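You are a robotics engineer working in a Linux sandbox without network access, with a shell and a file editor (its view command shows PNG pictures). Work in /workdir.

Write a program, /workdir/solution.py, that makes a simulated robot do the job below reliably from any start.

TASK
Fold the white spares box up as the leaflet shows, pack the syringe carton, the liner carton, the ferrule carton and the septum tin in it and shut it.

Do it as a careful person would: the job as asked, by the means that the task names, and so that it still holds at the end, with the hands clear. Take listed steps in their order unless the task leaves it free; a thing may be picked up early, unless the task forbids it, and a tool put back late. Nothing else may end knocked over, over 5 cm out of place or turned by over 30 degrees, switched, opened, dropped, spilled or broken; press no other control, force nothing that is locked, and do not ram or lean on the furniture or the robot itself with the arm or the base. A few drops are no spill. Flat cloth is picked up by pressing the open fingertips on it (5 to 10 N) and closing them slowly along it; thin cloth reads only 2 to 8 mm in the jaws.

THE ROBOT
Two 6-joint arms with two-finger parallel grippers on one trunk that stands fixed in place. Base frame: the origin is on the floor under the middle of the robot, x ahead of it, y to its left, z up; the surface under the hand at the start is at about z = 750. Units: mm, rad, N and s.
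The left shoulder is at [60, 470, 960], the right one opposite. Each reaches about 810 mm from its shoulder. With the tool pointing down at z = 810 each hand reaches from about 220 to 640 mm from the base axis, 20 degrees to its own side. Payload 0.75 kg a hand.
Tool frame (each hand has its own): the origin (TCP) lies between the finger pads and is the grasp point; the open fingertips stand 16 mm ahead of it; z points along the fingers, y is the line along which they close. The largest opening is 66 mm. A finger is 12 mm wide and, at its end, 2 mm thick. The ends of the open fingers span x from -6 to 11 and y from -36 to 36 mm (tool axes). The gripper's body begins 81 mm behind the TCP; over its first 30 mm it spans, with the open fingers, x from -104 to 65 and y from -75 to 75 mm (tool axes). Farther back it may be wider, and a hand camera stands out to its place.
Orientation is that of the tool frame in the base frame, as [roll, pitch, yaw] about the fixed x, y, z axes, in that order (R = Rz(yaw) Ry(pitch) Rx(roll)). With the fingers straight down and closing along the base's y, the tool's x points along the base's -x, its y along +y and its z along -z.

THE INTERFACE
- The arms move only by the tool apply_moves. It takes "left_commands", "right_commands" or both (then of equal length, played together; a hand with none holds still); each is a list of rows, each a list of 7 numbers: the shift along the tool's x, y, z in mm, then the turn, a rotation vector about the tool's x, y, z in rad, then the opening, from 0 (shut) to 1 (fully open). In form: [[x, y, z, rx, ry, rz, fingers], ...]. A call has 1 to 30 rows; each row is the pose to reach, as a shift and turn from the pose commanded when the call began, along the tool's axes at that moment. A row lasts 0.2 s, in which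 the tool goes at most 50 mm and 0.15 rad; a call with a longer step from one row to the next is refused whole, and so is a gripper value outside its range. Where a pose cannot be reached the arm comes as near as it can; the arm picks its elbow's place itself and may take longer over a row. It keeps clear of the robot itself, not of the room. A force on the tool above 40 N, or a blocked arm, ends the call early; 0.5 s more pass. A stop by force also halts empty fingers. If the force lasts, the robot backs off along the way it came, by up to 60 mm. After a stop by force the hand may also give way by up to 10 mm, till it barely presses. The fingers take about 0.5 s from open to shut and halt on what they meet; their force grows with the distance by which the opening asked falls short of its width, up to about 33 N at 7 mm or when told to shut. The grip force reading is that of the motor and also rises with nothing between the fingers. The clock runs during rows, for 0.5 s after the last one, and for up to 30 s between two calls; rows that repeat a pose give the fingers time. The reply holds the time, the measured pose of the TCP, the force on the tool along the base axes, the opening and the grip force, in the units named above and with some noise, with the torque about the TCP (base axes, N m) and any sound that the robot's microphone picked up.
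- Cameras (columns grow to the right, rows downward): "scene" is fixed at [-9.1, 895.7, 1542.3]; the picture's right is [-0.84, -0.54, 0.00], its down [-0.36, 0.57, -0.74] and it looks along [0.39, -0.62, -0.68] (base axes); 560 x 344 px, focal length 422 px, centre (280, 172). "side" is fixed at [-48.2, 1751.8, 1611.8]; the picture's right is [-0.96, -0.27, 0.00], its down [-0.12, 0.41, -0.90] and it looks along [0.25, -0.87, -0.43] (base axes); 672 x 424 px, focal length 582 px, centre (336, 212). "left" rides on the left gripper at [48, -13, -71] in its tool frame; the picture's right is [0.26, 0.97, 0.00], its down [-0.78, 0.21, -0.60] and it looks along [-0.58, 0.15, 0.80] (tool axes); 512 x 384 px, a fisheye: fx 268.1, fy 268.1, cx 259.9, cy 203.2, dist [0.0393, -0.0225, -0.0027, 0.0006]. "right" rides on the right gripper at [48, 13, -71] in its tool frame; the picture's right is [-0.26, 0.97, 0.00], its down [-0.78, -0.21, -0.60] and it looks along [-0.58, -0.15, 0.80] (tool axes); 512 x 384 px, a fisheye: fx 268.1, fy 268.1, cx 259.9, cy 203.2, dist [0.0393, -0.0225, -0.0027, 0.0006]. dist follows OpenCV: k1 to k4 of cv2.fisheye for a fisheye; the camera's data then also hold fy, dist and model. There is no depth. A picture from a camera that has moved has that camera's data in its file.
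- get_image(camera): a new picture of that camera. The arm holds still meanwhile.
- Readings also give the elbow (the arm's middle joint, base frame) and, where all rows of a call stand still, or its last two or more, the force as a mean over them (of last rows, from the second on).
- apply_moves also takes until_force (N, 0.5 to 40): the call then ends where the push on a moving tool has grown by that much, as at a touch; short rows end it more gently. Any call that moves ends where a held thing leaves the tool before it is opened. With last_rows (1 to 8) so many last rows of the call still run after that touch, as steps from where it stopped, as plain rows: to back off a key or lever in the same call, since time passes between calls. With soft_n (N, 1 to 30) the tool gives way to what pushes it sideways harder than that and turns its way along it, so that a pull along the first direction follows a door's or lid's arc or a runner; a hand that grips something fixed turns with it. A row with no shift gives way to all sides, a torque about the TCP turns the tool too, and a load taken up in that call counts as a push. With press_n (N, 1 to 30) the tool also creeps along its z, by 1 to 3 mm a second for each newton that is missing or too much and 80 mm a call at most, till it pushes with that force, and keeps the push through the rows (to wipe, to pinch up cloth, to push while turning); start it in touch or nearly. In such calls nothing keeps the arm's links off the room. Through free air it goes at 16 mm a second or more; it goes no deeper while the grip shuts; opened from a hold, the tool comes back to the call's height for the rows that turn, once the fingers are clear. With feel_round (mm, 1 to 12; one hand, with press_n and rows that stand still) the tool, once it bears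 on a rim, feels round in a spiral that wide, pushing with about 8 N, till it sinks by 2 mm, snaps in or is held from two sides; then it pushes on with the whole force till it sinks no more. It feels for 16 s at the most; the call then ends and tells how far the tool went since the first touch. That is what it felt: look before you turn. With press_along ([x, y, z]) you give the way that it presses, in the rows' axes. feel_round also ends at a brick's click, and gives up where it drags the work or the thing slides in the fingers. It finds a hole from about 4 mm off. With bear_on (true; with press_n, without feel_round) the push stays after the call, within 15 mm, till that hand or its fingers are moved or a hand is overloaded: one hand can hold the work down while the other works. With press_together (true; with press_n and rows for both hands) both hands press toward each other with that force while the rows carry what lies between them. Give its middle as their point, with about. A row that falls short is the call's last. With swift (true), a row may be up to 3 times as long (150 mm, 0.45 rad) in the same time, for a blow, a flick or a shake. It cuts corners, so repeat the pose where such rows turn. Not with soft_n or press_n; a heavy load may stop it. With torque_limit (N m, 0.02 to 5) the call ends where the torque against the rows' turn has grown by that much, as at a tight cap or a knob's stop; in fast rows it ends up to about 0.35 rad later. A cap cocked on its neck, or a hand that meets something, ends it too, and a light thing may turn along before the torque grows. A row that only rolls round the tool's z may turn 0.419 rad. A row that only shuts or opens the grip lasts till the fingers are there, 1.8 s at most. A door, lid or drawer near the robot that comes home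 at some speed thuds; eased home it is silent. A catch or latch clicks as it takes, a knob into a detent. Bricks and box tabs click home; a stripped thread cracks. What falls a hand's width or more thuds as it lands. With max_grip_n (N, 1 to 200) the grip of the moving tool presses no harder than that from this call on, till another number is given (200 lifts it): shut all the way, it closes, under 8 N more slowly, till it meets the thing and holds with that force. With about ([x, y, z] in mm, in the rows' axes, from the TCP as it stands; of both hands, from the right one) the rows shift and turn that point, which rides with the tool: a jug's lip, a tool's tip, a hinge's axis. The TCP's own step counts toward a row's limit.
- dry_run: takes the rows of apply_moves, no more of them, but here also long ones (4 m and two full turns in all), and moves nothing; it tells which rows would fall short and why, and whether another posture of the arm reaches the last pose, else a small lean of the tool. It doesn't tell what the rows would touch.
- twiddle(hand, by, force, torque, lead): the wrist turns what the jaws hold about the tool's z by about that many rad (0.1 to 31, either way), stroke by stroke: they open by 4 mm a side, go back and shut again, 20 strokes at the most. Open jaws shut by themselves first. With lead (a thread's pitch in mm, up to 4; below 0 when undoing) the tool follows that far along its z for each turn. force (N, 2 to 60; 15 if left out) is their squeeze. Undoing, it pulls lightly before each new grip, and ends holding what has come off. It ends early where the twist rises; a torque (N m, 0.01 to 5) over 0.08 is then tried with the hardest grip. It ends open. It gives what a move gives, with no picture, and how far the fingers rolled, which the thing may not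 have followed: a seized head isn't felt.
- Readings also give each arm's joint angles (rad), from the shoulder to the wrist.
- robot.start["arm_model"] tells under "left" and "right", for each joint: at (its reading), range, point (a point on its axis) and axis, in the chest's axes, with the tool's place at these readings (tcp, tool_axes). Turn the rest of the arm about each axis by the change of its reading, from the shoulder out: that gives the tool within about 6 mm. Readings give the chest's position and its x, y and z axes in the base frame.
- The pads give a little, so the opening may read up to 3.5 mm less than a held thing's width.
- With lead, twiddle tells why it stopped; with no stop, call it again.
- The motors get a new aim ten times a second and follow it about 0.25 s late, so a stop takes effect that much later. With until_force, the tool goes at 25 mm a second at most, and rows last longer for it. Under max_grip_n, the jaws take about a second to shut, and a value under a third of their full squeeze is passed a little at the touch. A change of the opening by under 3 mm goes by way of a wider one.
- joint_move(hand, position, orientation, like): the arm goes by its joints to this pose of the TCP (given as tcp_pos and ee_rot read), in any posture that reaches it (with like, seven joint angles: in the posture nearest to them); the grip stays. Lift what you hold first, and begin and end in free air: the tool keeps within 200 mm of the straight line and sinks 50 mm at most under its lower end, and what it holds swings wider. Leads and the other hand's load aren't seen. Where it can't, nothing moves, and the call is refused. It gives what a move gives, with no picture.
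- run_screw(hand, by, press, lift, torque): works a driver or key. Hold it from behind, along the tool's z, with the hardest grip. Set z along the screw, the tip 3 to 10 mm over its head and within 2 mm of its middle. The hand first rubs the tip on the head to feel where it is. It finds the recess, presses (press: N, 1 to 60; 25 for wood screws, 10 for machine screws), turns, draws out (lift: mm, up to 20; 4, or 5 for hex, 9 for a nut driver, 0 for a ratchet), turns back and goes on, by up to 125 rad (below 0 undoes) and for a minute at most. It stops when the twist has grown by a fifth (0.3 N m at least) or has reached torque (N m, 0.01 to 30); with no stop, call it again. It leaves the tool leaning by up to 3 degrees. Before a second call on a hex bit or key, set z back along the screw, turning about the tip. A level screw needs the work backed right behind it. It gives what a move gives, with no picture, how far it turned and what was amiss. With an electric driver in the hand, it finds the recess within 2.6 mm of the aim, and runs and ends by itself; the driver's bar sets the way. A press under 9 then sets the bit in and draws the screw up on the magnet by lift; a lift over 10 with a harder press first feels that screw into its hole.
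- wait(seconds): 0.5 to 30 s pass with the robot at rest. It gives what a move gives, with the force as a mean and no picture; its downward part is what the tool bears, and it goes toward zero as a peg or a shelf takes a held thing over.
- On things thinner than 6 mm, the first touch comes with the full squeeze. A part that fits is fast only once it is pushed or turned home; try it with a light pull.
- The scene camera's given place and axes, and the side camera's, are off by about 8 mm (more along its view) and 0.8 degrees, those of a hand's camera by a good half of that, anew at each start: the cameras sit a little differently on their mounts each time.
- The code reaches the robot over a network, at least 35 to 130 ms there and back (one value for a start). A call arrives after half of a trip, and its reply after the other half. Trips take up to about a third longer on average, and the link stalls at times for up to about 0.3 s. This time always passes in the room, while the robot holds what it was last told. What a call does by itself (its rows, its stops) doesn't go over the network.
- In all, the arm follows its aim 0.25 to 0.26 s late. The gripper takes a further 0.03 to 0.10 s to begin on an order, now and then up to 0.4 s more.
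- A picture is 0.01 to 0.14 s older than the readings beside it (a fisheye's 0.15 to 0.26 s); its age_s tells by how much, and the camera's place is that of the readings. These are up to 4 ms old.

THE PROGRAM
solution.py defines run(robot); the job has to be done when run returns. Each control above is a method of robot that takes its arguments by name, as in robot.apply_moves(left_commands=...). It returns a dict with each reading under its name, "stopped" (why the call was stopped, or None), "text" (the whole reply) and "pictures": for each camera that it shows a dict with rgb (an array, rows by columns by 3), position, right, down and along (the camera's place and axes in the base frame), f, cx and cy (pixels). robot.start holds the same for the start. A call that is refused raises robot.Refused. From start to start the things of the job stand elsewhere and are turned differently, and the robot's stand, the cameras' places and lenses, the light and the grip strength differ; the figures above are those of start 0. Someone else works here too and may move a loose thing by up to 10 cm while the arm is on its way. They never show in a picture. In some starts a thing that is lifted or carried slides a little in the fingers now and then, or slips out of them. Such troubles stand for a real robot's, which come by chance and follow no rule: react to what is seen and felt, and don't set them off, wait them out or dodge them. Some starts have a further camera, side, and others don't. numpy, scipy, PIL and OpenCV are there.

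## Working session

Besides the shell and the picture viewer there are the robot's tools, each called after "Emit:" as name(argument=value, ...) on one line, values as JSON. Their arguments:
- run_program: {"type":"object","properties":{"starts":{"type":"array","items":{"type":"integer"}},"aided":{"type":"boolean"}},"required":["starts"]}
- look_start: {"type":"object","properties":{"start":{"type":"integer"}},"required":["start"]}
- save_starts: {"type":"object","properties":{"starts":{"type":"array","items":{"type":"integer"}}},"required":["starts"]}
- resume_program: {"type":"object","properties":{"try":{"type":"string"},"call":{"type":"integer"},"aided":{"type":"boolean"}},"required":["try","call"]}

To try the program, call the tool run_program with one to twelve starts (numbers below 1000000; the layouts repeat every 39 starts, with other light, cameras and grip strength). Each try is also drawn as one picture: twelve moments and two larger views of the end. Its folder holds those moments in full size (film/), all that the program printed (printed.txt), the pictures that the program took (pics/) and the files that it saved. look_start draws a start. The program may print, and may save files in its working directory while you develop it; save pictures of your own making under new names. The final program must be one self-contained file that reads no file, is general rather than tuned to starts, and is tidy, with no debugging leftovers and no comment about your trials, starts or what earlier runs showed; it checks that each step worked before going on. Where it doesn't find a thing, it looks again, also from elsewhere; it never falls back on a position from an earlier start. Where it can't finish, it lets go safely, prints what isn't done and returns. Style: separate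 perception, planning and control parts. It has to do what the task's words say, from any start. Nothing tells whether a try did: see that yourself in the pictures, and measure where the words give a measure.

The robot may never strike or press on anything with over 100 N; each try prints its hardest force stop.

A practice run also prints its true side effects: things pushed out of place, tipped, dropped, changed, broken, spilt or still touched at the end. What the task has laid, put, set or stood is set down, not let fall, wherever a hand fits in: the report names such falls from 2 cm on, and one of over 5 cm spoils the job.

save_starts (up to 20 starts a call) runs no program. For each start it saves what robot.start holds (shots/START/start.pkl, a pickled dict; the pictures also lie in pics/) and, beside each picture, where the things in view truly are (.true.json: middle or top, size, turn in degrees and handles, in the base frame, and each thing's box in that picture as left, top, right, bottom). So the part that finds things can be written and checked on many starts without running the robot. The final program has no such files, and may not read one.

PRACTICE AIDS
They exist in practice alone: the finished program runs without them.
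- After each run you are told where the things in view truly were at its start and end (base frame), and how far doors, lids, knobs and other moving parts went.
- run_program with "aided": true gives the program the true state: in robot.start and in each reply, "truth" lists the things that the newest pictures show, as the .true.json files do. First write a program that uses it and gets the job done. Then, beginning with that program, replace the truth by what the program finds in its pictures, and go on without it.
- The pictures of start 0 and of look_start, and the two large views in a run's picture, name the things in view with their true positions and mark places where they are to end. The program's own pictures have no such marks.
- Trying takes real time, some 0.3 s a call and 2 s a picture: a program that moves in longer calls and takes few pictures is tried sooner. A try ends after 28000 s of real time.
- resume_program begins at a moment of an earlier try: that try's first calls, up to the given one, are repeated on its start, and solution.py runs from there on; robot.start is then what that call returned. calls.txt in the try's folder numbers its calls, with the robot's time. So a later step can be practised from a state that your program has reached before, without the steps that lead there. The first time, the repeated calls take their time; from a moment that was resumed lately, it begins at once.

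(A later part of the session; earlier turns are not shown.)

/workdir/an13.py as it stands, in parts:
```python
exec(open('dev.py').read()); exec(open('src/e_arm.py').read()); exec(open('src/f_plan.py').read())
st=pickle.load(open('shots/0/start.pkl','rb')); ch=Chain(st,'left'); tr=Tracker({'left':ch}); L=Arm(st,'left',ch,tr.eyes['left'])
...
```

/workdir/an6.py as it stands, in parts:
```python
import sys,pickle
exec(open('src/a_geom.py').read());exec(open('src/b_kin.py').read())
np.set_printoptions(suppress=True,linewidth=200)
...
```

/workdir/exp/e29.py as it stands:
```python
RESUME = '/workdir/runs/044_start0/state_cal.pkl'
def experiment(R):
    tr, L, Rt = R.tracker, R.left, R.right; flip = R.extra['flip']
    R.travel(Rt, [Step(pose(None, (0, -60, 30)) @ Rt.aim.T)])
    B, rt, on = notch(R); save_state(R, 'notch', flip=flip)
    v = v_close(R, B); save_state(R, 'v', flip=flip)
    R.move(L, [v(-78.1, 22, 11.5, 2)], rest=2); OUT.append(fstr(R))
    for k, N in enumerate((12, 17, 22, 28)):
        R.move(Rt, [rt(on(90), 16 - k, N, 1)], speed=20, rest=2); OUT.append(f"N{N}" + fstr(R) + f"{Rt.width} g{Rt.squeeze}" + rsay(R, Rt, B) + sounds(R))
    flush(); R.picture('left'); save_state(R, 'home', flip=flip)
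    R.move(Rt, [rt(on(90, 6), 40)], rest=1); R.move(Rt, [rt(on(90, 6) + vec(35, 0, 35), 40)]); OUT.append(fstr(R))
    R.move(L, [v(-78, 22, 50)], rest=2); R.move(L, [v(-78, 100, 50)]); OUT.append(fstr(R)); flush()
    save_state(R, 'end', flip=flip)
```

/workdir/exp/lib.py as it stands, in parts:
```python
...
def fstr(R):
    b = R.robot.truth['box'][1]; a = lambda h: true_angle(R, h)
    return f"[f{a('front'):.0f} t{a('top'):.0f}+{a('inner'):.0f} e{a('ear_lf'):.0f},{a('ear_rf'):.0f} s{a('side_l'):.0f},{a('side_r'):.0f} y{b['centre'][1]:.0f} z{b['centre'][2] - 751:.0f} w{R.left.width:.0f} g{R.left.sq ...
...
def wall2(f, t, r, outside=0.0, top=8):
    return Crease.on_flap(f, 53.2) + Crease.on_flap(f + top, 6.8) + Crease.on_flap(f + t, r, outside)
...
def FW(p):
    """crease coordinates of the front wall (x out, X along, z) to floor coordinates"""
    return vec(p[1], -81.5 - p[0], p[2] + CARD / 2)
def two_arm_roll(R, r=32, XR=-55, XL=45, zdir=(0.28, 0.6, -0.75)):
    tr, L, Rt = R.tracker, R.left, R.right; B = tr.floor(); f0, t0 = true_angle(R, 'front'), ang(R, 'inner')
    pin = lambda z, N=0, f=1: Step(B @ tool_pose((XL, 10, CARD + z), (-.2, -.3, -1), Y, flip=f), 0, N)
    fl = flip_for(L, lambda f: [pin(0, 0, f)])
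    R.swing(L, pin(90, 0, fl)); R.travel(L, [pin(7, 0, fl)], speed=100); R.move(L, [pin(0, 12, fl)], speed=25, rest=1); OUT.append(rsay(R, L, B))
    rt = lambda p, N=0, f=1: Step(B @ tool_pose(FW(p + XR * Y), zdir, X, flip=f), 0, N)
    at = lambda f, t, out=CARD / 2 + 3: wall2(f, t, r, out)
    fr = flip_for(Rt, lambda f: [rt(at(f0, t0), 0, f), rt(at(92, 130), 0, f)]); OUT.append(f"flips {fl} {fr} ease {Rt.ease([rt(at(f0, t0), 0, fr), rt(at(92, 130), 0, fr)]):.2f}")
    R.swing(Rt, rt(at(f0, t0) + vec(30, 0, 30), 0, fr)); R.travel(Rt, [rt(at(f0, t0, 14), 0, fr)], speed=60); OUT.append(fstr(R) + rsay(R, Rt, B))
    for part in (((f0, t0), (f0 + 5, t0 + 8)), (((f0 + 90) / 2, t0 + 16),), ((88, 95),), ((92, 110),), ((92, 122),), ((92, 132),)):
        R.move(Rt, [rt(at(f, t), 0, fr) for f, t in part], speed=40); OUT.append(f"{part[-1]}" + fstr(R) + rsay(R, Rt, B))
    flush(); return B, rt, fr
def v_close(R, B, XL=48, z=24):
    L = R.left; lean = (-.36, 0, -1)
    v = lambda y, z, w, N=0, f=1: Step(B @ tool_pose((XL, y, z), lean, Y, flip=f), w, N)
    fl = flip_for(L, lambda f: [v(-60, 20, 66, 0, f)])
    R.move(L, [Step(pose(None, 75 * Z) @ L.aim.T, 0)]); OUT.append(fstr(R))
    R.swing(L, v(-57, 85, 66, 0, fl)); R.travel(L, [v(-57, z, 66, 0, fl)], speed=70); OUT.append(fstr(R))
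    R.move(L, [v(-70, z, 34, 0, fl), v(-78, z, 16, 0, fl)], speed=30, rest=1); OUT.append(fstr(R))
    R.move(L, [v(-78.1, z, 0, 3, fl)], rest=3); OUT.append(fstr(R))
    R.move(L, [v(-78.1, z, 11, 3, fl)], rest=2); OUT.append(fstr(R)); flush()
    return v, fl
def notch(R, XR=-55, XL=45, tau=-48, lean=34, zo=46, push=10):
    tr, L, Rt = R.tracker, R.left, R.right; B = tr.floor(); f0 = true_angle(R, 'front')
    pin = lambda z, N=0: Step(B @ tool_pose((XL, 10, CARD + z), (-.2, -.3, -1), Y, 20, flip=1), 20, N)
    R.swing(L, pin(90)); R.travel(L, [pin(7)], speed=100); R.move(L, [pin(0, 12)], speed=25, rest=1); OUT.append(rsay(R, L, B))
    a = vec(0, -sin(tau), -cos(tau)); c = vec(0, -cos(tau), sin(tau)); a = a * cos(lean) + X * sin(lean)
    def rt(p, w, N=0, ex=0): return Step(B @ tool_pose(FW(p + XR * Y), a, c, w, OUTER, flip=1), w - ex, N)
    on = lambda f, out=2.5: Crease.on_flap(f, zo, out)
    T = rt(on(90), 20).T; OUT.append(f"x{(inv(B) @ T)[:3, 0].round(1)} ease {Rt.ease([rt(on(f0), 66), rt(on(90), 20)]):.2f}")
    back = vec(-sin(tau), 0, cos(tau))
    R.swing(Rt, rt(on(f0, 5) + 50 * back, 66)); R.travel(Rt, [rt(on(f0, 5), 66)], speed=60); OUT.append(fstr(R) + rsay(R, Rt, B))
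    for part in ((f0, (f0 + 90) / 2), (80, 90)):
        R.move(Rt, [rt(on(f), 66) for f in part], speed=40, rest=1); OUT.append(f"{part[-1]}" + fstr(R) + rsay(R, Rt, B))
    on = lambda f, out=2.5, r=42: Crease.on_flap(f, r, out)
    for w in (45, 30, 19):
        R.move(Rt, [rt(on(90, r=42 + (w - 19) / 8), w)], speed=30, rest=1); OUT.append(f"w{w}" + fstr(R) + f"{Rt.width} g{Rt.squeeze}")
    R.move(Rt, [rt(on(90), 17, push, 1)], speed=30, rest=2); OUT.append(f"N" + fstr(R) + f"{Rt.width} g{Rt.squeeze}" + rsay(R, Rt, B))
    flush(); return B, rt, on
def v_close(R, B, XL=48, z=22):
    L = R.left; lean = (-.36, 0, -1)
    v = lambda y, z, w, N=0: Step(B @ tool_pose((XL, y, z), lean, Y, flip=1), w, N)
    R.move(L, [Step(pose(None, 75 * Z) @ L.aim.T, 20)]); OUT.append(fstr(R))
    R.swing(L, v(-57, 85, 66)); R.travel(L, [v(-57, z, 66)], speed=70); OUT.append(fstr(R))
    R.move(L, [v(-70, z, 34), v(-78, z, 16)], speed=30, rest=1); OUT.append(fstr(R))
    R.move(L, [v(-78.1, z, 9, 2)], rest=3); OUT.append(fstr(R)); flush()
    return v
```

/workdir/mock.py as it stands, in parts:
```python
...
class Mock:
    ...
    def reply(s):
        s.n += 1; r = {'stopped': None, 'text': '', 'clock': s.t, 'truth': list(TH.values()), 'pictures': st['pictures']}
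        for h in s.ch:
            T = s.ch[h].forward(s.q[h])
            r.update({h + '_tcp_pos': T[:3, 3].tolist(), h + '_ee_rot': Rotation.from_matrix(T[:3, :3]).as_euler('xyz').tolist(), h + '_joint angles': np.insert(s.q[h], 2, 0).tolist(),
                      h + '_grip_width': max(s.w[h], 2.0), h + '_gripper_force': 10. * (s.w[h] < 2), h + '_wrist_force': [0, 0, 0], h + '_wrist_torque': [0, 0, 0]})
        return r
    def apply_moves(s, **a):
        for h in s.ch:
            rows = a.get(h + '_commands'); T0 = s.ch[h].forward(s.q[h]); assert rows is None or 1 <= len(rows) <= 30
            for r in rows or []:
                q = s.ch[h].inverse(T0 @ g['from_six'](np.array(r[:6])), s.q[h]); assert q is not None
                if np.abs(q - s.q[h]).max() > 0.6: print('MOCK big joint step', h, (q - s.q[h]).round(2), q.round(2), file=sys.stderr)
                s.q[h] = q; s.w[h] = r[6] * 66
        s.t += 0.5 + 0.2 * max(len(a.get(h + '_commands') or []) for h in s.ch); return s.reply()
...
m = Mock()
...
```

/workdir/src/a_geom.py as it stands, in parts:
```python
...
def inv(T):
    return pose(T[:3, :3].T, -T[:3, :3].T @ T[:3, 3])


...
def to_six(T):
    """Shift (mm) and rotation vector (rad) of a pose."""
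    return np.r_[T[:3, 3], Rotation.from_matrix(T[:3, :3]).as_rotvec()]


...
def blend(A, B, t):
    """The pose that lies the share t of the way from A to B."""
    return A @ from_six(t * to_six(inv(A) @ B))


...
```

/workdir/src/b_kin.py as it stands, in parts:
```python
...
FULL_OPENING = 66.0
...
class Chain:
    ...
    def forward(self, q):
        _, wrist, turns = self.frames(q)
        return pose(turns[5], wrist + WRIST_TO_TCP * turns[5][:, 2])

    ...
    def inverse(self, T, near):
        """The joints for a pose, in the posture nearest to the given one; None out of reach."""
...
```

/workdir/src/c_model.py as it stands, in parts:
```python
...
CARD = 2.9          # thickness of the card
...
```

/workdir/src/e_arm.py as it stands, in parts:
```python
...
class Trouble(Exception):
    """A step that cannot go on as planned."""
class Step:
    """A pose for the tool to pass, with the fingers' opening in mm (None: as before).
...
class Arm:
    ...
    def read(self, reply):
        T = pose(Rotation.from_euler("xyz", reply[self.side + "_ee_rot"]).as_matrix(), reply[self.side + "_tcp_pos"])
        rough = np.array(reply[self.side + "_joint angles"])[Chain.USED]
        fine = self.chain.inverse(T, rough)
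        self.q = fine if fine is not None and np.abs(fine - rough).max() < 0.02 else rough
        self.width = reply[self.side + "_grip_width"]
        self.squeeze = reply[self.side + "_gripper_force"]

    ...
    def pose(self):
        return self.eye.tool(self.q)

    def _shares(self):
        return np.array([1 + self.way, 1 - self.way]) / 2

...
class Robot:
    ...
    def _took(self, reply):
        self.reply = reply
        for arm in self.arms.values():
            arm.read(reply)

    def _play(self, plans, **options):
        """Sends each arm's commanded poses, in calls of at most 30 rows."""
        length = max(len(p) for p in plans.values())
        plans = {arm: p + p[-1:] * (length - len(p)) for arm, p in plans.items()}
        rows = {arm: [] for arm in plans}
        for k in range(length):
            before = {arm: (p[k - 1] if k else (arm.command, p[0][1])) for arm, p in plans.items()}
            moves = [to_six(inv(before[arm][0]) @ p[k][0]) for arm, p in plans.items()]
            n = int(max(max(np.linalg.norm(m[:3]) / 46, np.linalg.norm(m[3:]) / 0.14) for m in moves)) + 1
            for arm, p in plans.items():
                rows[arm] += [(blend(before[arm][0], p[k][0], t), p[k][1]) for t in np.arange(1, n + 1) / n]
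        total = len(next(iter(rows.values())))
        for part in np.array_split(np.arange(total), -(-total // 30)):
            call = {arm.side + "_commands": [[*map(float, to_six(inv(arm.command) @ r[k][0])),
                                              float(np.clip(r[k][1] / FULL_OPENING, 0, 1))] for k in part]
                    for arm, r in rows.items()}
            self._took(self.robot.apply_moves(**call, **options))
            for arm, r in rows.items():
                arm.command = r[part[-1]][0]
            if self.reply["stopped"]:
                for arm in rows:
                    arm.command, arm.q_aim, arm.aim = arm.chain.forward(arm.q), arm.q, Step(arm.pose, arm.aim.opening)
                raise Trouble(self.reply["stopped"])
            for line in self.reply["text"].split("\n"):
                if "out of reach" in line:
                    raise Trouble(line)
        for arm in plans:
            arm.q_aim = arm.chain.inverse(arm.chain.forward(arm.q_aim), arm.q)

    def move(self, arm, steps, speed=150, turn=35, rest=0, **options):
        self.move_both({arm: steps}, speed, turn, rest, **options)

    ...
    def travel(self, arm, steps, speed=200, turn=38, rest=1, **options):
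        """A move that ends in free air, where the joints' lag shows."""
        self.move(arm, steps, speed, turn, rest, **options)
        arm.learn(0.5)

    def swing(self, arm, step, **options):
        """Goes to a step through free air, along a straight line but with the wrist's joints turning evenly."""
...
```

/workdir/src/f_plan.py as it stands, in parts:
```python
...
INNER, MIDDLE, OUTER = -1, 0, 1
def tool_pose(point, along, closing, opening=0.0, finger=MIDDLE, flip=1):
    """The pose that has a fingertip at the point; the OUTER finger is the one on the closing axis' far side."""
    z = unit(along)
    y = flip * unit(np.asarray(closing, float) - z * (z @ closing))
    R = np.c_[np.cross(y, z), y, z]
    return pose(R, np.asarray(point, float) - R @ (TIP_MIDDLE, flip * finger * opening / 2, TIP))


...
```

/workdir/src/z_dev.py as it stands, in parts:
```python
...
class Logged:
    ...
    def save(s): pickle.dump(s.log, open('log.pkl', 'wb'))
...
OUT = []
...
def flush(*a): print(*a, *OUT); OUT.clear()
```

```bash
cd /workdir; cat $(ls -d runs/* | tail -1)/more.txt
```

```text
TROUBLE right hand out of reach, approached as far as the arm can: row 3 (row 3: the arm would meet the robot's body; short by 10.0 mm and 0.0 rad)
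```

```bash
cd /workdir && python3 - <<'EOF'
import pickle,numpy as np
np.set_printoptions(suppress=True,linewidth=200)
log=pickle.load(open('runs/048_start0/log.pkl','rb'))
for k,a,r in log[-3:]:
    print(k,{x:(len(v) if hasattr(v,'__len__') else v) for x,v in a.items()}); print(r['right_tcp_pos'],r['right_joint angles'],r['right_ee_rot'])
print(np.round(log[-1][1]['right_commands'],2))
print([l for l in log[-1][2]['text'].split('\n') if 'allow' in l])
EOF
ls runs/048_start0/film
```

```text
apply_moves {'right_commands': 24}
[326.7, 62.5, 870.3] [1.187, 0.574, 0.0, 1.58, -0.778, 0.347, 1.119] [3.032, 0.761, -2.464]
apply_moves {'right_commands': 23}
[308.9, 106.0, 847.2] [1.267, 0.707, 0.0, 1.553, -1.74, 0.34, -0.106] [-2.229, -0.426, -0.402]
apply_moves {'right_commands': 6}
[309.9, 120.1, 833.5] [1.278, 0.773, 0.0, 1.477, -1.698, 0.354, -0.141] [-2.227, -0.428, -0.408]
[[ -4.1   -0.06   8.29  -0.     0.01   0.     1.  ]
 [ -9.74  -0.24  16.55  -0.     0.01   0.     1.  ]
 [-15.38  -0.41  24.81  -0.     0.01   0.     1.  ]
 [-21.01  -0.58  33.06  -0.     0.01   0.     1.  ]
 [-26.65  -0.74  41.3   -0.     0.01   0.     1.  ]
 [-26.65  -0.74  41.3   -0.     0.01   0.     1.  ]]
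["right joints allow a turn about the tool's z of: [3.142, 0.0]"]
00_707s.png
01_707s.png
02_707s.png
03_707s.png
04_707s.png
05_707s.png
06_726s.png
07_726s.png
08_726s.png
09_726s.png
10_726s.png
11_726s.png
```

```bash
cd /workdir && python3 - <<'EOF'
from PIL import Image
import glob
f=sorted(glob.glob('runs/048_start0/film/*'))[-1]
a=Image.open(f); print(a.size)
b=Image.open('start0/pics/000_side.png'); print(b.size)
W=Image.new('RGB',(1400,640)); W.paste(a.crop((a.width*.35,0,a.width*.85,a.height*.75)).resize((700,590)),(0,0)); W.paste(b,(710,0)); W.save('v/a.png')
EOF
```

```text
(640, 400)
(672, 424)
```

View /workdir/v/a.png

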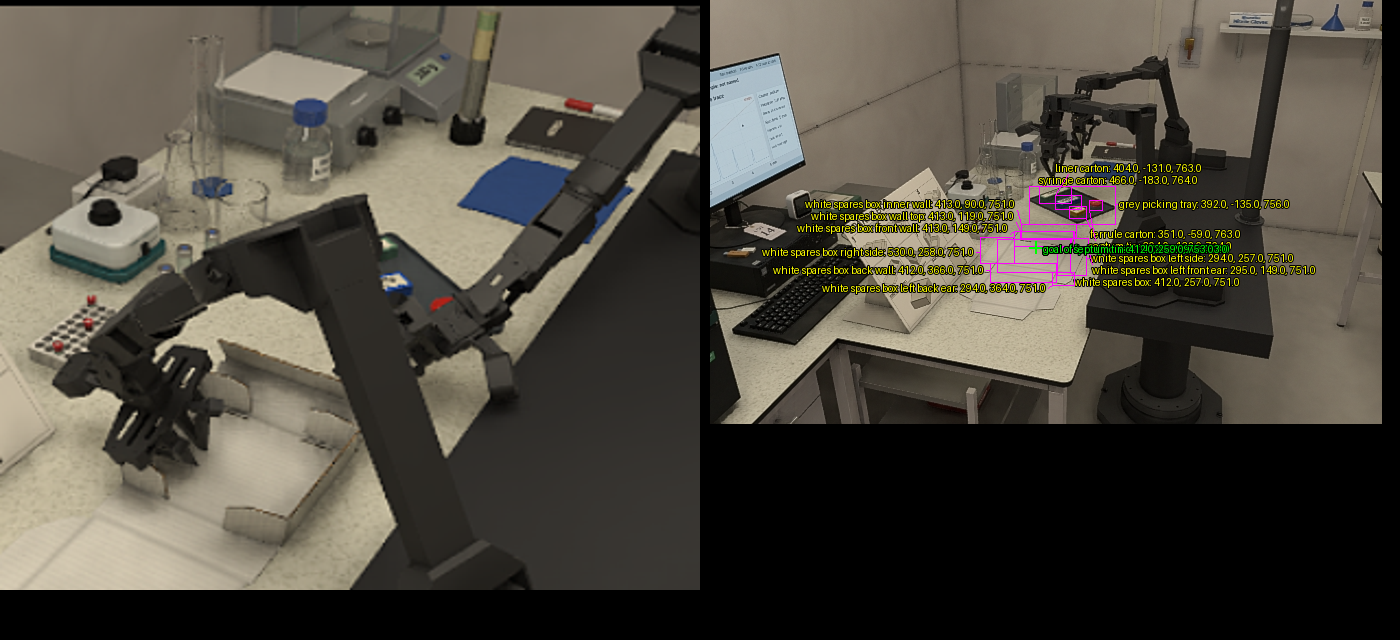

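```bash
cd /workdir && python3 - <<'EOF'
s=open('exp/lib.py').read()
i=s.rindex('def notch')
n=s[i:].replace("XR=-55, XL=45, tau=-48, lean=34","XR=50, XL=-20, tau=-48, lean=-3").replace("(-.2, -.3, -1)","(0, -.25, -1)").replace("w, OUTER, flip=1), w - ex","w, OUTER, flip=-1), w - ex").replace("XL=48, z=22","XL=-48, z=22").replace("lean = (-.36, 0, -1)","lean = (.27, 0, -1)")
open('exp/lib.py','w').write(s[:i]+n)
EOF
./mk e29 && python3 mock.py 0 2>&1 | tail -3; cut -c1-100 /tmp/mock_start0/more.txt | head -1
```

```text
ok
TROUBLE the right arm cannot reach [429. 144. 817.]
TROUBLE the right arm cannot reach [429. 144. 817.]
mock end 11 s 6 calls
TROUBLE the right arm cannot reach [429. 144. 817.]
```

Emit:
resume_program(try="044_start0", call=371, aided=true)

```text
start 0: the program ran to its end; ended at 719 s after 5 calls; force stops 0; side effects: spares is still touched; picture: runs/049_start0/film.png
truly, at the start (base frame, mm): white spares box middle [412.0, 257.0, 751.0], turned 0.0 degrees; syringe carton middle [466.0, -183.0, 764.0], turned -121.0 degrees; white spares box inside top [412.0, 259.0, 753.0], turned 0.0 degrees; liner carton middle [404.0, -131.0, 763.0], turned -126.0 degrees; ferrule carton middle [351.0, -59.0, 763.0], turned -119.0 degrees; septum tin middle [304.0, -132.0, 764.0], turned -123.0 degrees; grey picking tray middle [392.0, -135.0, 756.0], turned -123.0 degrees; white spares box left side middle [294.0, 257.0, 751.0], turned to 0.0 degrees (shut 90.0, open 0.0); white spares box front wall middle [413.0, 149.0, 751.0], turned to -0.0 degrees (shut 90.0, open 0.0); white spares box left front ear middle [295.0, 149.0, 751.0], turned to -0.0 degrees (shut 90.0, open 0.0); white spares box wall top middle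 [413.0, 119.0, 751.0], turned to -0.0 degrees (shut 90.0, open 0.0); white spares box inner wall middle [413.0, 90.0, 751.0], turned to -0.0 degrees (shut 90.0, open 0.0); white spares box back wall middle [412.0, 366.0, 751.0], turned to -0.0 degrees (shut 90.0, open 0.0); white spares box left back ear middle [294.0, 364.0, 751.0], turned to 0.0 degrees (shut 90.0, open 0.0); headspace cap middle [605.0, -64.0, 821.0], turned -90.0 degrees; white spares box right side middle [530.0, 258.0, 751.0], turned to 0.0 degrees (shut 90.0, open 0.0)
truly, at the end (base frame, mm): white spares box middle [373.0, 247.0, 751.0], turned 1.0 degrees; syringe carton middle [466.0, -183.0, 764.0], turned -121.0 degrees; white spares box inside top [373.0, 248.0, 753.0], turned 1.0 degrees; liner carton middle [404.0, -131.0, 763.0], turned -126.0 degrees; ferrule carton middle [351.0, -59.0, 763.0], turned -119.0 degrees; septum tin middle [304.0, -132.0, 764.0], turned -123.0 degrees; white spares box inner wall middle [375.0, 138.0, 820.0], turned to 68.2 degrees (shut 90.0, open 0.0); white spares box left side middle [278.0, 245.0, 778.0], turned to 83.2 degrees (shut 90.0, open 0.0); white spares box wall top middle [375.0, 128.0, 794.0], turned to 0.3 degrees (shut 90.0, open 0.0); white spares box left back ear middle [305.0, 330.0, 781.0], turned to 76.6 degrees (shut 90.0, open 0.0); white spares box right front ear middle [440.0, 168.0, 781.0], turned to 86.7 degrees (shut 90.0, open 0.0); white spares box back wall middle [370.0, 355.0, 751.0], turned to 0.1 degrees (shut 90.0, open 0.0); white spares box front wall middle [375.0, 148.0, 772.0], turned to 48.8 degrees (shut 90.0, open 0.0); white spares box left front ear middle [309.0, 165.0, 781.0], turned to 86.6 degrees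 (shut 90.0, open 0.0); white spares box right back ear middle [437.0, 330.0, 781.0], turned to 83.4 degrees (shut 90.0, open 0.0); white spares box right side middle [467.0, 249.0, 778.0], turned to 83.2 degrees (shut 90.0, open 0.0)
truly, parts that move: white spares box left side turns from 90 (shut) to 0 (open) degrees: 0 at the start, 0 to 83.2 on the way, 83.2 at the end; white spares box front wall turns from 90 (shut) to 0 (open) degrees: -0 at the start, -0 to 48.8 on the way, 48.8 at the end; white spares box left front ear turns from 90 (shut) to 0 (open) degrees: -0 at the start, -0 to 86.6 on the way, 86.6 at the end; white spares box wall top turns from 90 (shut) to 0 (open) degrees: -0 at the start, -0 to 0.3 on the way, 0.3 at the end; white spares box inner wall turns from 90 (shut) to 0 (open) degrees: -0 at the start, -0 to 68.2 on the way, 68.2 at the end; white spares box back wall turns from 90 (shut) to 0 (open) degrees: -0 at the start, -0 to 0.1 on the way, 0.1 at the end; white spares box left back ear turns from 90 (shut) to 0 (open) degrees: 0 at the start, 0 to 76.6 on the way, 76.6 at the end; white spares box right side turns from 90 (shut) to 0 (open) degrees: 0 at the start, 0 to 83.2 on the way, 83.2 at the end
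```

```bash
cd /workdir; cat $(ls -d runs/* | tail -1)/more.txt
```

```text
TROUBLE the right arm cannot reach [429. 144. 817.]
```

```bash
cd /workdir && python3 - <<'EOF'
s=open('exp/lib.py').read()
i=s.rindex('def notch')
n=s[i:].replace("XR=50, XL=-20, tau=-48, lean=-3","XR=-55, XL=30, tau=-48, lean=0").replace("XL=-48, z=22","XL=48, z=22").replace("lean = (.27, 0, -1)","lean = (-.4, 0, -1)")
open('exp/lib.py','w').write(s[:i]+n)
EOF
./mk e29 && python3 mock.py 0 2>&1 | tail -3; cut -c1-100 /tmp/mock_start0/more.txt | head -1
```

```text
ok
mock end 38 s 27 calls
l(24,12.4,-3.0 F[0, 0, 0]) x[-1. -0.  0.] ease 0.27 [f49 t0+68 e87,87 s83,83 y247 z0 w20 g0 F0]r(-56
```

Emit:
resume_program(try="044_start0", call=371, aided=true)

```text
start 0: the program ran to its end; ended at 748 s after 27 calls; force stops 0; side effects: none; picture: runs/050_start0/film.png
truly, at the start (base frame, mm): white spares box middle [412.0, 257.0, 751.0], turned 0.0 degrees; syringe carton middle [466.0, -183.0, 764.0], turned -121.0 degrees; white spares box inside top [412.0, 259.0, 753.0], turned 0.0 degrees; liner carton middle [404.0, -131.0, 763.0], turned -126.0 degrees; ferrule carton middle [351.0, -59.0, 763.0], turned -119.0 degrees; septum tin middle [304.0, -132.0, 764.0], turned -123.0 degrees; grey picking tray middle [392.0, -135.0, 756.0], turned -123.0 degrees; white spares box left side middle [294.0, 257.0, 751.0], turned to 0.0 degrees (shut 90.0, open 0.0); white spares box front wall middle [413.0, 149.0, 751.0], turned to -0.0 degrees (shut 90.0, open 0.0); white spares box left front ear middle [295.0, 149.0, 751.0], turned to -0.0 degrees (shut 90.0, open 0.0); white spares box wall top middle [413.0, 119.0, 751.0], turned to -0.0 degrees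 (shut 90.0, open 0.0); white spares box inner wall middle [413.0, 90.0, 751.0], turned to -0.0 degrees (shut 90.0, open 0.0); white spares box back wall middle [412.0, 366.0, 751.0], turned to -0.0 degrees (shut 90.0, open 0.0); white spares box left back ear middle [294.0, 364.0, 751.0], turned to 0.0 degrees (shut 90.0, open 0.0); headspace cap middle [605.0, -64.0, 821.0], turned -90.0 degrees; white spares box right side middle [530.0, 258.0, 751.0], turned to 0.0 degrees (shut 90.0, open 0.0)
truly, at the end (base frame, mm): white spares box middle [373.0, 261.0, 752.0], turned 2.0 degrees; syringe carton middle [466.0, -183.0, 764.0], turned -121.0 degrees; white spares box inside top [373.0, 263.0, 753.0], turned 2.0 degrees; liner carton middle [404.0, -131.0, 763.0], turned -126.0 degrees; ferrule carton middle [351.0, -59.0, 763.0], turned -119.0 degrees; septum tin middle [304.0, -132.0, 764.0], turned -123.0 degrees; white spares box inner wall middle [376.0, 159.0, 818.0], turned to 79.8 degrees (shut 90.0, open 0.0); white spares box wall top middle [376.0, 144.0, 796.0], turned to -0.9 degrees (shut 90.0, open 0.0); white spares box right front ear middle [439.0, 183.0, 780.0], turned to 86.9 degrees (shut 90.0, open 0.0); white spares box left front ear middle [310.0, 180.0, 780.0], turned to 86.9 degrees (shut 90.0, open 0.0); white spares box front wall middle [375.0, 163.0, 772.0], turned to 51.2 degrees (shut 90.0, open 0.0); white spares box right side middle [466.0, 264.0, 778.0], turned to 85.2 degrees (shut 90.0, open 0.0); white spares box left side middle [279.0, 259.0, 778.0], turned to 85.2 degrees (shut 90.0, open 0.0); vial cap middle [604.0, 157.0, 782.0], turned -90.0 degrees; vial cap middle [604.0, 200.0, 782.0], turned -90.0 degrees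; white spares box right back ear middle [435.0, 345.0, 780.0], turned to 83.4 degrees (shut 90.0, open 0.0)
truly, parts that move: white spares box left side turns from 90 (shut) to 0 (open) degrees: 0 at the start, 0 to 85.2 on the way, 85.2 at the end; white spares box front wall turns from 90 (shut) to 0 (open) degrees: -0 at the start, -0 to 87 on the way, 51.2 at the end; white spares box left front ear turns from 90 (shut) to 0 (open) degrees: -0 at the start, -0 to 89.1 on the way, 86.9 at the end; white spares box wall top turns from 90 (shut) to 0 (open) degrees: -0 at the start, -2.6 to 2.2 on the way, -0.9 at the end; white spares box inner wall turns from 90 (shut) to 0 (open) degrees: -0 at the start, -0 to 119.2 on the way, 79.8 at the end; white spares box back wall turns from 90 (shut) to 0 (open) degrees: -0 at the start, -0 to 0.3 on the way, 0.1 at the end; white spares box left back ear turns from 90 (shut) to 0 (open) degrees: 0 at the start, 0 to 76.6 on the way, 76.6 at the end; white spares box right side turns from 90 (shut) to 0 (open) degrees: 0 at the start, 0 to 85.2 on the way, 85.2 at the end
```

```bash
cd /workdir; cat $(ls -d runs/* | tail -1)/more.txt
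```

```text
l(29,10.7,5.3 F[0, 3, 19]) x[-1. -0.  0.] ease 0.27 [f49 t0+68 e87,87 s83,83 y247 z0 w20 g0 F19]r(-55,-94.1,56.9 F[-8, -14, 5]) 69.4[f66 t0+68 e87,87 s83,83 y247 z0 w20 g0 F17]r(-55,-78.7,65.7 F[-9, -18, 5]) 90[f86 t0+68 e89,89 s83,83 y247 z0 w20 g0 F19]r(-55,-63.6,68.3 F[-9, -21, 4]) w45[f86 t0+68 e89,89 s83,83 y248 z0 w20 g0 F19]45.6 g0.2 w30[f87 t1+74 e89,89 s83,83 y248 z0 w20 g0 F19]29.7 g0.1 w19[f87 t2+82 e89,89 s83,83 y248 z0 w20 g0 F19]20.4 g2.8 N[f84 t2+108 e89,89 s83,83 y248 z0 w20 g0 F19]18.3 g11.6r(-53,-79.3,51.2 F[-6, -10, 12])
STATE notch call 383
[f84 t2+109 e89,89 s83,83 y248 z0 w20 g0 F-8] [f84 t2+111 e89,89 s84,84 y248 z0 w66 g0 F5] [f85 t-2+117 e89,89 s84,84 y246 z4 w46 g31 F3] [f85 t-2+117 e89,89 s84,84 y246 z4 w46 g30 F2]
STATE v call 388
[f85 t-2+117 e89,89 s84,84 y246 z5 w46 g30 F2] N12[f85 t-2+118 e89,89 s85,85 y246 z5 w46 g30 F2]17.3 g9.2r(-50,-80.9,50.3 F[3, -3, 15]) N17[f85 t-2+118 e89,89 s85,85 y246 z5 w46 g31 F1]17.0 g12.7r(-50,-81.2,50.3 F[0, -4, 16]) N22[f85 t-3+119 e89,89 s85,85 y246 z6 w46 g30 F1]16.4 g18.5r(-50,-81.3,50.2 F[0, -3, 19]) N28[f85 t-3+119 e89,89 s85,85 y246 z6 w46 g30 F1]16.5 g17.9r(-50,-81.8,50.2 F[4, 4, 20])
STATE home call 394
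[f85 t-1+118 e89,89 s85,85 y236 z5 w46 g29 F2] [f51 t-1+80 e87,87 s85,85 y261 z1 w50 g0 F-7]
STATE end call 398
```

```bash
cd /workdir && cat >> exp/lib.py <<'EOF'
def v_close(R, B, XL=48, z=24, r=34):
    L = R.left; lean = (-.4, 0, -1)
    v = lambda y, z, w, N=0: Step(B @ tool_pose((XL, y, z), lean, Y, flip=1), w, N)
    vi = lambda p, w: Step(B @ tool_pose(FW(p + XL * Y), lean, -Y, w, INNER, flip=-1), w)
    R.move(L, [Step(pose(None, 75 * Z) @ L.aim.T, 20)]); OUT.append(fstr(R))
    at = lambda t: wall2(90, t, r, CARD / 2 + 1)
    R.swing(L, vi(at(100) + 25 * Z, 60)); R.travel(L, [vi(at(100) + 5 * Z, 60)], speed=70); OUT.append(fstr(R))
    R.move(L, [vi(at(t), 60) for t in (110, 122, 135)], speed=40); OUT.append(fstr(R))
    R.move(L, [vi(at(t), CARD / 2 - at(t)[0] + e) for t, e in ((140, 10), (152, 1), (164, 0))], speed=30, rest=1); OUT.append(fstr(R))
    R.move(L, [v(-78.1, z, 8, 2)], rest=3); OUT.append(fstr(R)); flush()
    return v
EOF
sed -i 's/for part in ((f0, (f0 + 90) \/ 2), (80, 90)):/for part in ((f0, (f0 + 90) \/ 2), (80, 93)):/; s/rt(on(90, r=42 + (w - 19) \/ 8), w)/rt(on(94, r=41 + (w - 19) \/ 8), w)/; s/rt(on(90), 17, push, 1)/rt(on(95), 18, push, 1)/' exp/lib.py; sed -i 's/rt(on(90), 16 - k, N, 1)/rt(on(95), 17 - k, N, 1)/' exp/e29.py; ./mk e29 && python3 mock.py 0 2>&1 | tail -3
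```

```text
ok
mock end 39 s 28 calls
```

Emit:
resume_program(try="044_start0", call=371, aided=true)

```text
start 0: the program ran to its end; ended at 736 s after 16 calls; force stops 0; side effects: spares front is still touched; spares inner is still touched; picture: runs/051_start0/film.png
truly, at the start (base frame, mm): white spares box middle [412.0, 257.0, 751.0], turned 0.0 degrees; syringe carton middle [466.0, -183.0, 764.0], turned -121.0 degrees; white spares box inside top [412.0, 259.0, 753.0], turned 0.0 degrees; liner carton middle [404.0, -131.0, 763.0], turned -126.0 degrees; ferrule carton middle [351.0, -59.0, 763.0], turned -119.0 degrees; septum tin middle [304.0, -132.0, 764.0], turned -123.0 degrees; grey picking tray middle [392.0, -135.0, 756.0], turned -123.0 degrees; white spares box left side middle [294.0, 257.0, 751.0], turned to 0.0 degrees (shut 90.0, open 0.0); white spares box front wall middle [413.0, 149.0, 751.0], turned to -0.0 degrees (shut 90.0, open 0.0); white spares box left front ear middle [295.0, 149.0, 751.0], turned to -0.0 degrees (shut 90.0, open 0.0); white spares box wall top middle [413.0, 119.0, 751.0], turned to -0.0 degrees (shut 90.0, open 0.0); white spares box inner wall middle [413.0, 90.0, 751.0], turned to -0.0 degrees (shut 90.0, open 0.0); white spares box back wall middle [412.0, 366.0, 751.0], turned to -0.0 degrees (shut 90.0, open 0.0); white spares box left back ear middle [294.0, 364.0, 751.0], turned to 0.0 degrees (shut 90.0, open 0.0); headspace cap middle [605.0, -64.0, 821.0], turned -90.0 degrees; white spares box right side middle [530.0, 258.0, 751.0], turned to 0.0 degrees (shut 90.0, open 0.0)
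truly, at the end (base frame, mm): white spares box middle [375.0, 246.0, 752.0], turned -1.0 degrees; syringe carton middle [466.0, -183.0, 764.0], turned -121.0 degrees; white spares box inside top [375.0, 247.0, 753.0], turned -1.0 degrees; liner carton middle [404.0, -131.0, 763.0], turned -126.0 degrees; ferrule carton middle [351.0, -59.0, 763.0], turned -119.0 degrees; septum tin middle [304.0, -132.0, 764.0], turned -123.0 degrees; white spares box right front ear middle [439.0, 166.0, 781.0], turned to 89.6 degrees (shut 90.0, open 0.0); white spares box left front ear middle [308.0, 168.0, 781.0], turned to 89.6 degrees (shut 90.0, open 0.0); white spares box wall top middle [373.0, 164.0, 808.0], turned to 6.3 degrees (shut 90.0, open 0.0); white spares box front wall middle [373.0, 164.0, 778.0], turned to 90.0 degrees (shut 90.0, open 0.0); white spares box inner wall middle [374.0, 186.0, 796.0], turned to 120.4 degrees (shut 90.0, open 0.0); white spares box right side middle [469.0, 244.0, 778.0], turned to 83.8 degrees (shut 90.0, open 0.0); white spares box left side middle [280.0, 247.0, 778.0], turned to 83.8 degrees (shut 90.0, open 0.0); white spares box right back ear middle [441.0, 326.0, 782.0], turned to 83.4 degrees (shut 90.0, open 0.0); vial cap middle [604.0, 157.0, 782.0], turned -90.0 degrees; white spares box left back ear middle [310.0, 332.0, 782.0], turned to 76.6 degrees (shut 90.0, open 0.0)
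truly, parts that move: white spares box left side turns from 90 (shut) to 0 (open) degrees: 0 at the start, 0 to 83.8 on the way, 83.8 at the end; white spares box front wall turns from 90 (shut) to 0 (open) degrees: -0 at the start, -0 to 90 on the way, 90 at the end; white spares box left front ear turns from 90 (shut) to 0 (open) degrees: -0 at the start, -0 to 89.6 on the way, 89.6 at the end; white spares box wall top turns from 90 (shut) to 0 (open) degrees: -0 at the start, -0 to 6.3 on the way, 6.3 at the end; white spares box inner wall turns from 90 (shut) to 0 (open) degrees: -0 at the start, -0 to 120.4 on the way, 120.4 at the end; white spares box back wall turns from 90 (shut) to 0 (open) degrees: -0 at the start, -0 to 0.2 on the way, 0.1 at the end; white spares box left back ear turns from 90 (shut) to 0 (open) degrees: 0 at the start, 0 to 76.6 on the way, 76.6 at the end; white spares box right side turns from 90 (shut) to 0 (open) degrees: 0 at the start, 0 to 83.8 on the way, 83.8 at the end
```

```bash
cd /workdir; cat $(ls -d runs/* | tail -1)/more.txt
```

```text
l(29,10.8,5.2 F[2, 2, 20]) x[-1. -0.  0.] ease 0.27 [f49 t0+68 e87,87 s83,83 y247 z0 w20 g0 F19]r(-55,-94.3,56.8 F[-8, -14, 5]) 69.4[f65 t0+68 e87,87 s83,83 y247 z0 w20 g0 F18]r(-54,-79.7,64.9 F[-9, -17, 5]) 93[f89 t0+68 e89,89 s83,83 y247 z0 w20 g0 F20]r(-54,-61.4,68.0 F[-9, -22, 4]) w45[f90 t0+68 e90,90 s83,83 y248 z0 w20 g0 F19]45.2 g0.3 w30[f89 t0+72 e89,89 s83,83 y249 z0 w20 g0 F21]30.2 g0.3 w19[f90 t3+86 e90,90 s83,83 y249 z0 w20 g0 F19]19.2 g1.9 N[f88 t5+110 e89,89 s83,83 y249 z0 w20 g0 F18]18.2 g3.8r(-55,-75.0,49.9 F[2, 0, 8])
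STATE notch call 383
TROUBLE stopped in row 4 (right hand): the held thing left the tool; the commanded pose is now the measured one
```

```bash
cd /workdir && python3 - <<'EOF'
s=open('src/e_arm.py').read()
i=s.index('    def _play'); j=s.index('    def move(self')
s=s[:i]+'''    def _play(self, plans, carrying=False, **options):
        """Sends each arm's commanded poses, in calls of at most 30 rows. Card that leaves the jaws ends a call,
        and the rest is then sent anew; that is trouble only while something is carried."""
        length = max(len(p) for p in plans.values())
        rows = self._rows({arm: p + p[-1:] * (length - len(p)) for arm, p in plans.items()})
        while True:
            total = len(next(iter(rows.values())))
            n = -(-total // -(-total // 30))
            call = {arm.side + "_commands": [[*map(float, to_six(inv(arm.command) @ T)), float(np.clip(w / FULL_OPENING, 0, 1))]
                                             for T, w in r[:n]] for arm, r in rows.items()}
            self._took(self.robot.apply_moves(**call, **options))
            stopped = self.reply["stopped"]
            if stopped and (carrying or "left the tool" not in stopped):
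                for arm in self.arms.values():
                    arm.halted()
                raise Trouble(stopped)
            if stopped:
                n = max(0, int(re.search(r"row (\\d+)", stopped + " row 1").group(1)) - 2)
                for arm in self.arms.values():
                    rows.setdefault(arm, [(arm.command, arm.aim.opening)] * total)
                    arm.command = arm.chain.forward(arm.q)
                rows = self._rows({arm: r[n:] for arm, r in rows.items()})
                continue
            for arm, r in rows.items():
                arm.command = r[n - 1][0]
            for line in self.reply["text"].split("\\n"):
                if "out of reach" in line:
                    raise Trouble(line)
            if n == total:
                break
            rows = {arm: r[n:] for arm, r in rows.items()}
        for arm in plans:
            arm.q_aim = arm.chain.inverse(arm.chain.forward(arm.q_aim), arm.q)

    @staticmethod
    def _rows(plans):
        """Splits commanded poses into steps that are short enough for a row."""
        rows = {arm: [] for arm in plans}
        for k in range(len(next(iter(plans.values())))):
            before = {arm: p[k - 1][0] if k else arm.command for arm, p in plans.items()}
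            moves = [to_six(inv(before[arm]) @ p[k][0]) for arm, p in plans.items()]
            n = int(max(max(np.linalg.norm(m[:3]) / 46, np.linalg.norm(m[3:]) / 0.14) for m in moves)) + 1
            for arm, p in plans.items():
                rows[arm] += [(blend(before[arm], p[k][0], t), p[k][1]) for t in np.arange(1, n + 1) / n]
        return rows

'''+s[j:]
s=s.replace('''    def _shares(self):''','''    def halted(self):
        """After a stop the commanded pose is the measured one."""
        self.command, self.q_aim, self.aim = self.chain.forward(self.q), self.q, Step(self.pose, self.aim.opening)

    def _shares(self):''')
open('src/e_arm.py','w').write(s)
s=open('src/a_geom.py').read()
open('src/a_geom.py','w').write('import re\n\n'+s)
EOF
python3 - <<'EOF'
import pickle
log=pickle.load(open('/workdir/runs/051_start0/log.pkl','rb'))
print(log[-1][2]['text'])
EOF
sed -i "s#RESUME = .*#RESUME = '/workdir/runs/044_start0/state_cal.pkl'#" exp/e29.py; ./mk e29 && python3 mock.py 0 2>&1 | tail -3
```

```text
clock: 735.7
left_tcp_pos: [432.4, 163.4, 803.9]
left_ee_rot: [-3.135, -0.365, -3.084]
left_wrist_force: [-0.3, -0.2, 1.0]
left_wrist_torque: [-0.03, -0.17, 0.1]
left_grip_width: 59.8
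left_gripper_force: 0.5
left_joint angles: [0.597, 0.841, 0.0, 1.159, 0.227, 1.435, 0.59]
left_elbow: [274.4, 322.7, 1114.3]
right_tcp_pos: [319.6, 157.8, 806.2]
right_ee_rot: [2.309, 0.028, -3.087]
right_wrist_force: [-2.5, -2.8, 0.9]
right_wrist_torque: [0.02, -0.2, -0.19]
right_grip_width: 19.2
right_gripper_force: 6.7
right_joint angles: [1.068, 0.976, 0.0, 1.075, 0.894, 0.503, 0.326]
right_elbow: [195.1, -222.7, 1078.6]
left joints allow a turn about the tool's z of: [3.491, -2.443]
chest position: [0.0, -0.2, 959.9]
chest axes: [[1.0, 0.0, 0.0], [0.0, 1.0, 0.0], [0.0, 0.0, 1.0]]
stops so far: 1, the hardest at 40 N
stopped in row 4 (right hand): the held thing left the tool; the commanded pose is now the measured one
ok
mock end 39 s 28 calls
```

Emit:
resume_program(try="044_start0", call=371, aided=true)

```text
start 0: the program ran to its end; ended at 751 s after 30 calls; force stops 0; side effects: none; picture: runs/052_start0/film.png
truly, at the start (base frame, mm): white spares box middle [412.0, 257.0, 751.0], turned 0.0 degrees; syringe carton middle [466.0, -183.0, 764.0], turned -121.0 degrees; white spares box inside top [412.0, 259.0, 753.0], turned 0.0 degrees; liner carton middle [404.0, -131.0, 763.0], turned -126.0 degrees; ferrule carton middle [351.0, -59.0, 763.0], turned -119.0 degrees; septum tin middle [304.0, -132.0, 764.0], turned -123.0 degrees; grey picking tray middle [392.0, -135.0, 756.0], turned -123.0 degrees; white spares box left side middle [294.0, 257.0, 751.0], turned to 0.0 degrees (shut 90.0, open 0.0); white spares box front wall middle [413.0, 149.0, 751.0], turned to -0.0 degrees (shut 90.0, open 0.0); white spares box left front ear middle [295.0, 149.0, 751.0], turned to -0.0 degrees (shut 90.0, open 0.0);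 white spares box wall top middle [413.0, 119.0, 751.0], turned to -0.0 degrees (shut 90.0, open 0.0); white spares box inner wall middle [413.0, 90.0, 751.0], turned to -0.0 degrees (shut 90.0, open 0.0); white spares box back wall middle [412.0, 366.0, 751.0], turned to -0.0 degrees (shut 90.0, open 0.0); white spares box left back ear middle [294.0, 364.0, 751.0], turned to 0.0 degrees (shut 90.0, open 0.0); headspace cap middle [605.0, -64.0, 821.0], turned -90.0 degrees; white spares box right side middle [530.0, 258.0, 751.0], turned to 0.0 degrees (shut 90.0, open 0.0)
truly, at the end (base frame, mm): white spares box middle [377.0, 248.0, 752.0], turned -1.0 degrees; syringe carton middle [466.0, -183.0, 764.0], turned -121.0 degrees; white spares box inside top [377.0, 250.0, 753.0], turned -1.0 degrees; liner carton middle [404.0, -131.0, 763.0], turned -126.0 degrees; ferrule carton middle [351.0, -59.0, 763.0], turned -119.0 degrees; septum tin middle [304.0, -132.0, 764.0], turned -123.0 degrees; white spares box inner wall middle [375.0, 152.0, 814.0], turned to 80.0 degrees (shut 90.0, open 0.0); white spares box wall top middle [375.0, 132.0, 796.0], turned to 12.4 degrees (shut 90.0, open 0.0); white spares box right front ear middle [439.0, 167.0, 780.0], turned to 87.1 degrees (shut 90.0, open 0.0); white spares box left front ear middle [311.0, 170.0, 780.0], turned to 87.0 degrees (shut 90.0, open 0.0); white spares box front wall middle [375.0, 150.0, 772.0], turned to 51.5 degrees (shut 90.0, open 0.0); white spares box right side middle [470.0, 247.0, 778.0], turned to 86.6 degrees (shut 90.0, open 0.0); white spares box left side middle [284.0, 250.0, 778.0], turned to 86.6 degrees (shut 90.0, open 0.0); white spares box right back ear middle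 [442.0, 329.0, 780.0], turned to 83.3 degrees (shut 90.0, open 0.0); vial cap middle [604.0, 157.0, 782.0], turned -90.0 degrees; vial cap middle [604.0, 200.0, 782.0], turned -90.0 degrees
truly, parts that move: white spares box left side turns from 90 (shut) to 0 (open) degrees: 0 at the start, 0 to 88.3 on the way, 86.6 at the end; white spares box front wall turns from 90 (shut) to 0 (open) degrees: -0 at the start, -0 to 90.5 on the way, 51.5 at the end; white spares box left front ear turns from 90 (shut) to 0 (open) degrees: -0 at the start, -0 to 89.9 on the way, 87 at the end; white spares box wall top turns from 90 (shut) to 0 (open) degrees: -0 at the start, -0 to 28.9 on the way, 12.4 at the end; white spares box inner wall turns from 90 (shut) to 0 (open) degrees: -0 at the start, -0 to 134 on the way, 80 at the end; white spares box back wall turns from 90 (shut) to 0 (open) degrees: -0 at the start, -0 to 0.1 on the way, 0 at the end; white spares box left back ear turns from 90 (shut) to 0 (open) degrees: 0 at the start, 0 to 76.6 on the way, 76.6 at the end; white spares box right side turns from 90 (shut) to 0 (open) degrees: 0 at the start, 0 to 88.3 on the way, 86.6 at the end
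```

```bash
cd /workdir; cat $(ls -d runs/* | tail -1)/more.txt
```

```text
l(27,10.9,5.2 F[-5, 4, 19]) x[-1. -0.  0.] ease 0.27 [f49 t0+68 e87,87 s83,83 y247 z0 w20 g0 F20]r(-54,-94.4,56.9 F[-7, -15, 5]) 69.4[f67 t0+68 e87,87 s83,83 y247 z0 w20 g0 F20]r(-55,-78.6,65.8 F[-10, -18, 4]) 93[f89 t0+68 e90,90 s83,83 y247 z0 w20 g0 F19]r(-54,-61.1,68.3 F[-10, -21, 5]) w45[f88 t0+68 e89,89 s83,83 y248 z0 w20 g0 F19]45.4 g0.1 w30[f88 t0+76 e89,89 s83,83 y249 z0 w20 g0 F20]30.2 g0.3 w19[f90 t2+88 e90,90 s83,83 y249 z0 w20 g0 F20]18.7 g0.8 N[f89 t3+112 e89,89 s84,84 y249 z0 w20 g0 F15]17.7 g3.5r(-54,-75.0,50.7 F[-9, -14, 4])
STATE notch call 384
[f86 t3+107 e89,89 s84,84 y252 z0 w20 g0 F-8] [f85 t3+104 e89,89 s84,84 y254 z0 w60 g0 F4] [f86 t5+118 e89,89 s86,86 y251 z0 w60 g1 F3] [f90 t9+134 e90,90 s87,87 y252 z1 w15 g7 F11] [f90 t15+133 e90,90 s88,88 y249 z1 w14 g21 F18]
STATE v call 391
[f90 t18+132 e90,90 s88,88 y249 z1 w14 g10 F19] N12[f90 t20+132 e90,90 s88,88 y248 z1 w14 g10 F20]17.4 g0.6r(-54,-74.8,49.8 F[0, 1, 3]) N17[f90 t22+131 e90,90 s88,88 y248 z2 w14 g10 F18]16.2 g3.7r(-55,-75.1,49.6 F[3, 7, 6]) N22[f90 t25+131 e90,90 s88,88 y248 z3 w13 g10 F17]14.8 g4.2r(-55,-75.4,49.7 F[4, 9, 8]) N28[f90 t27+130 e90,90 s88,88 y248 z3 w13 g9 F16]14.6 g9.4r(-55,-75.5,49.6 F[4, 8, 11])
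STATE home call 397
[f90 t29+130 e90,90 s88,88 y246 z1 w13 g8 F15] [f52 t12+80 e87,87 s87,87 y248 z1 w50 g0 F-6]
STATE end call 401
```

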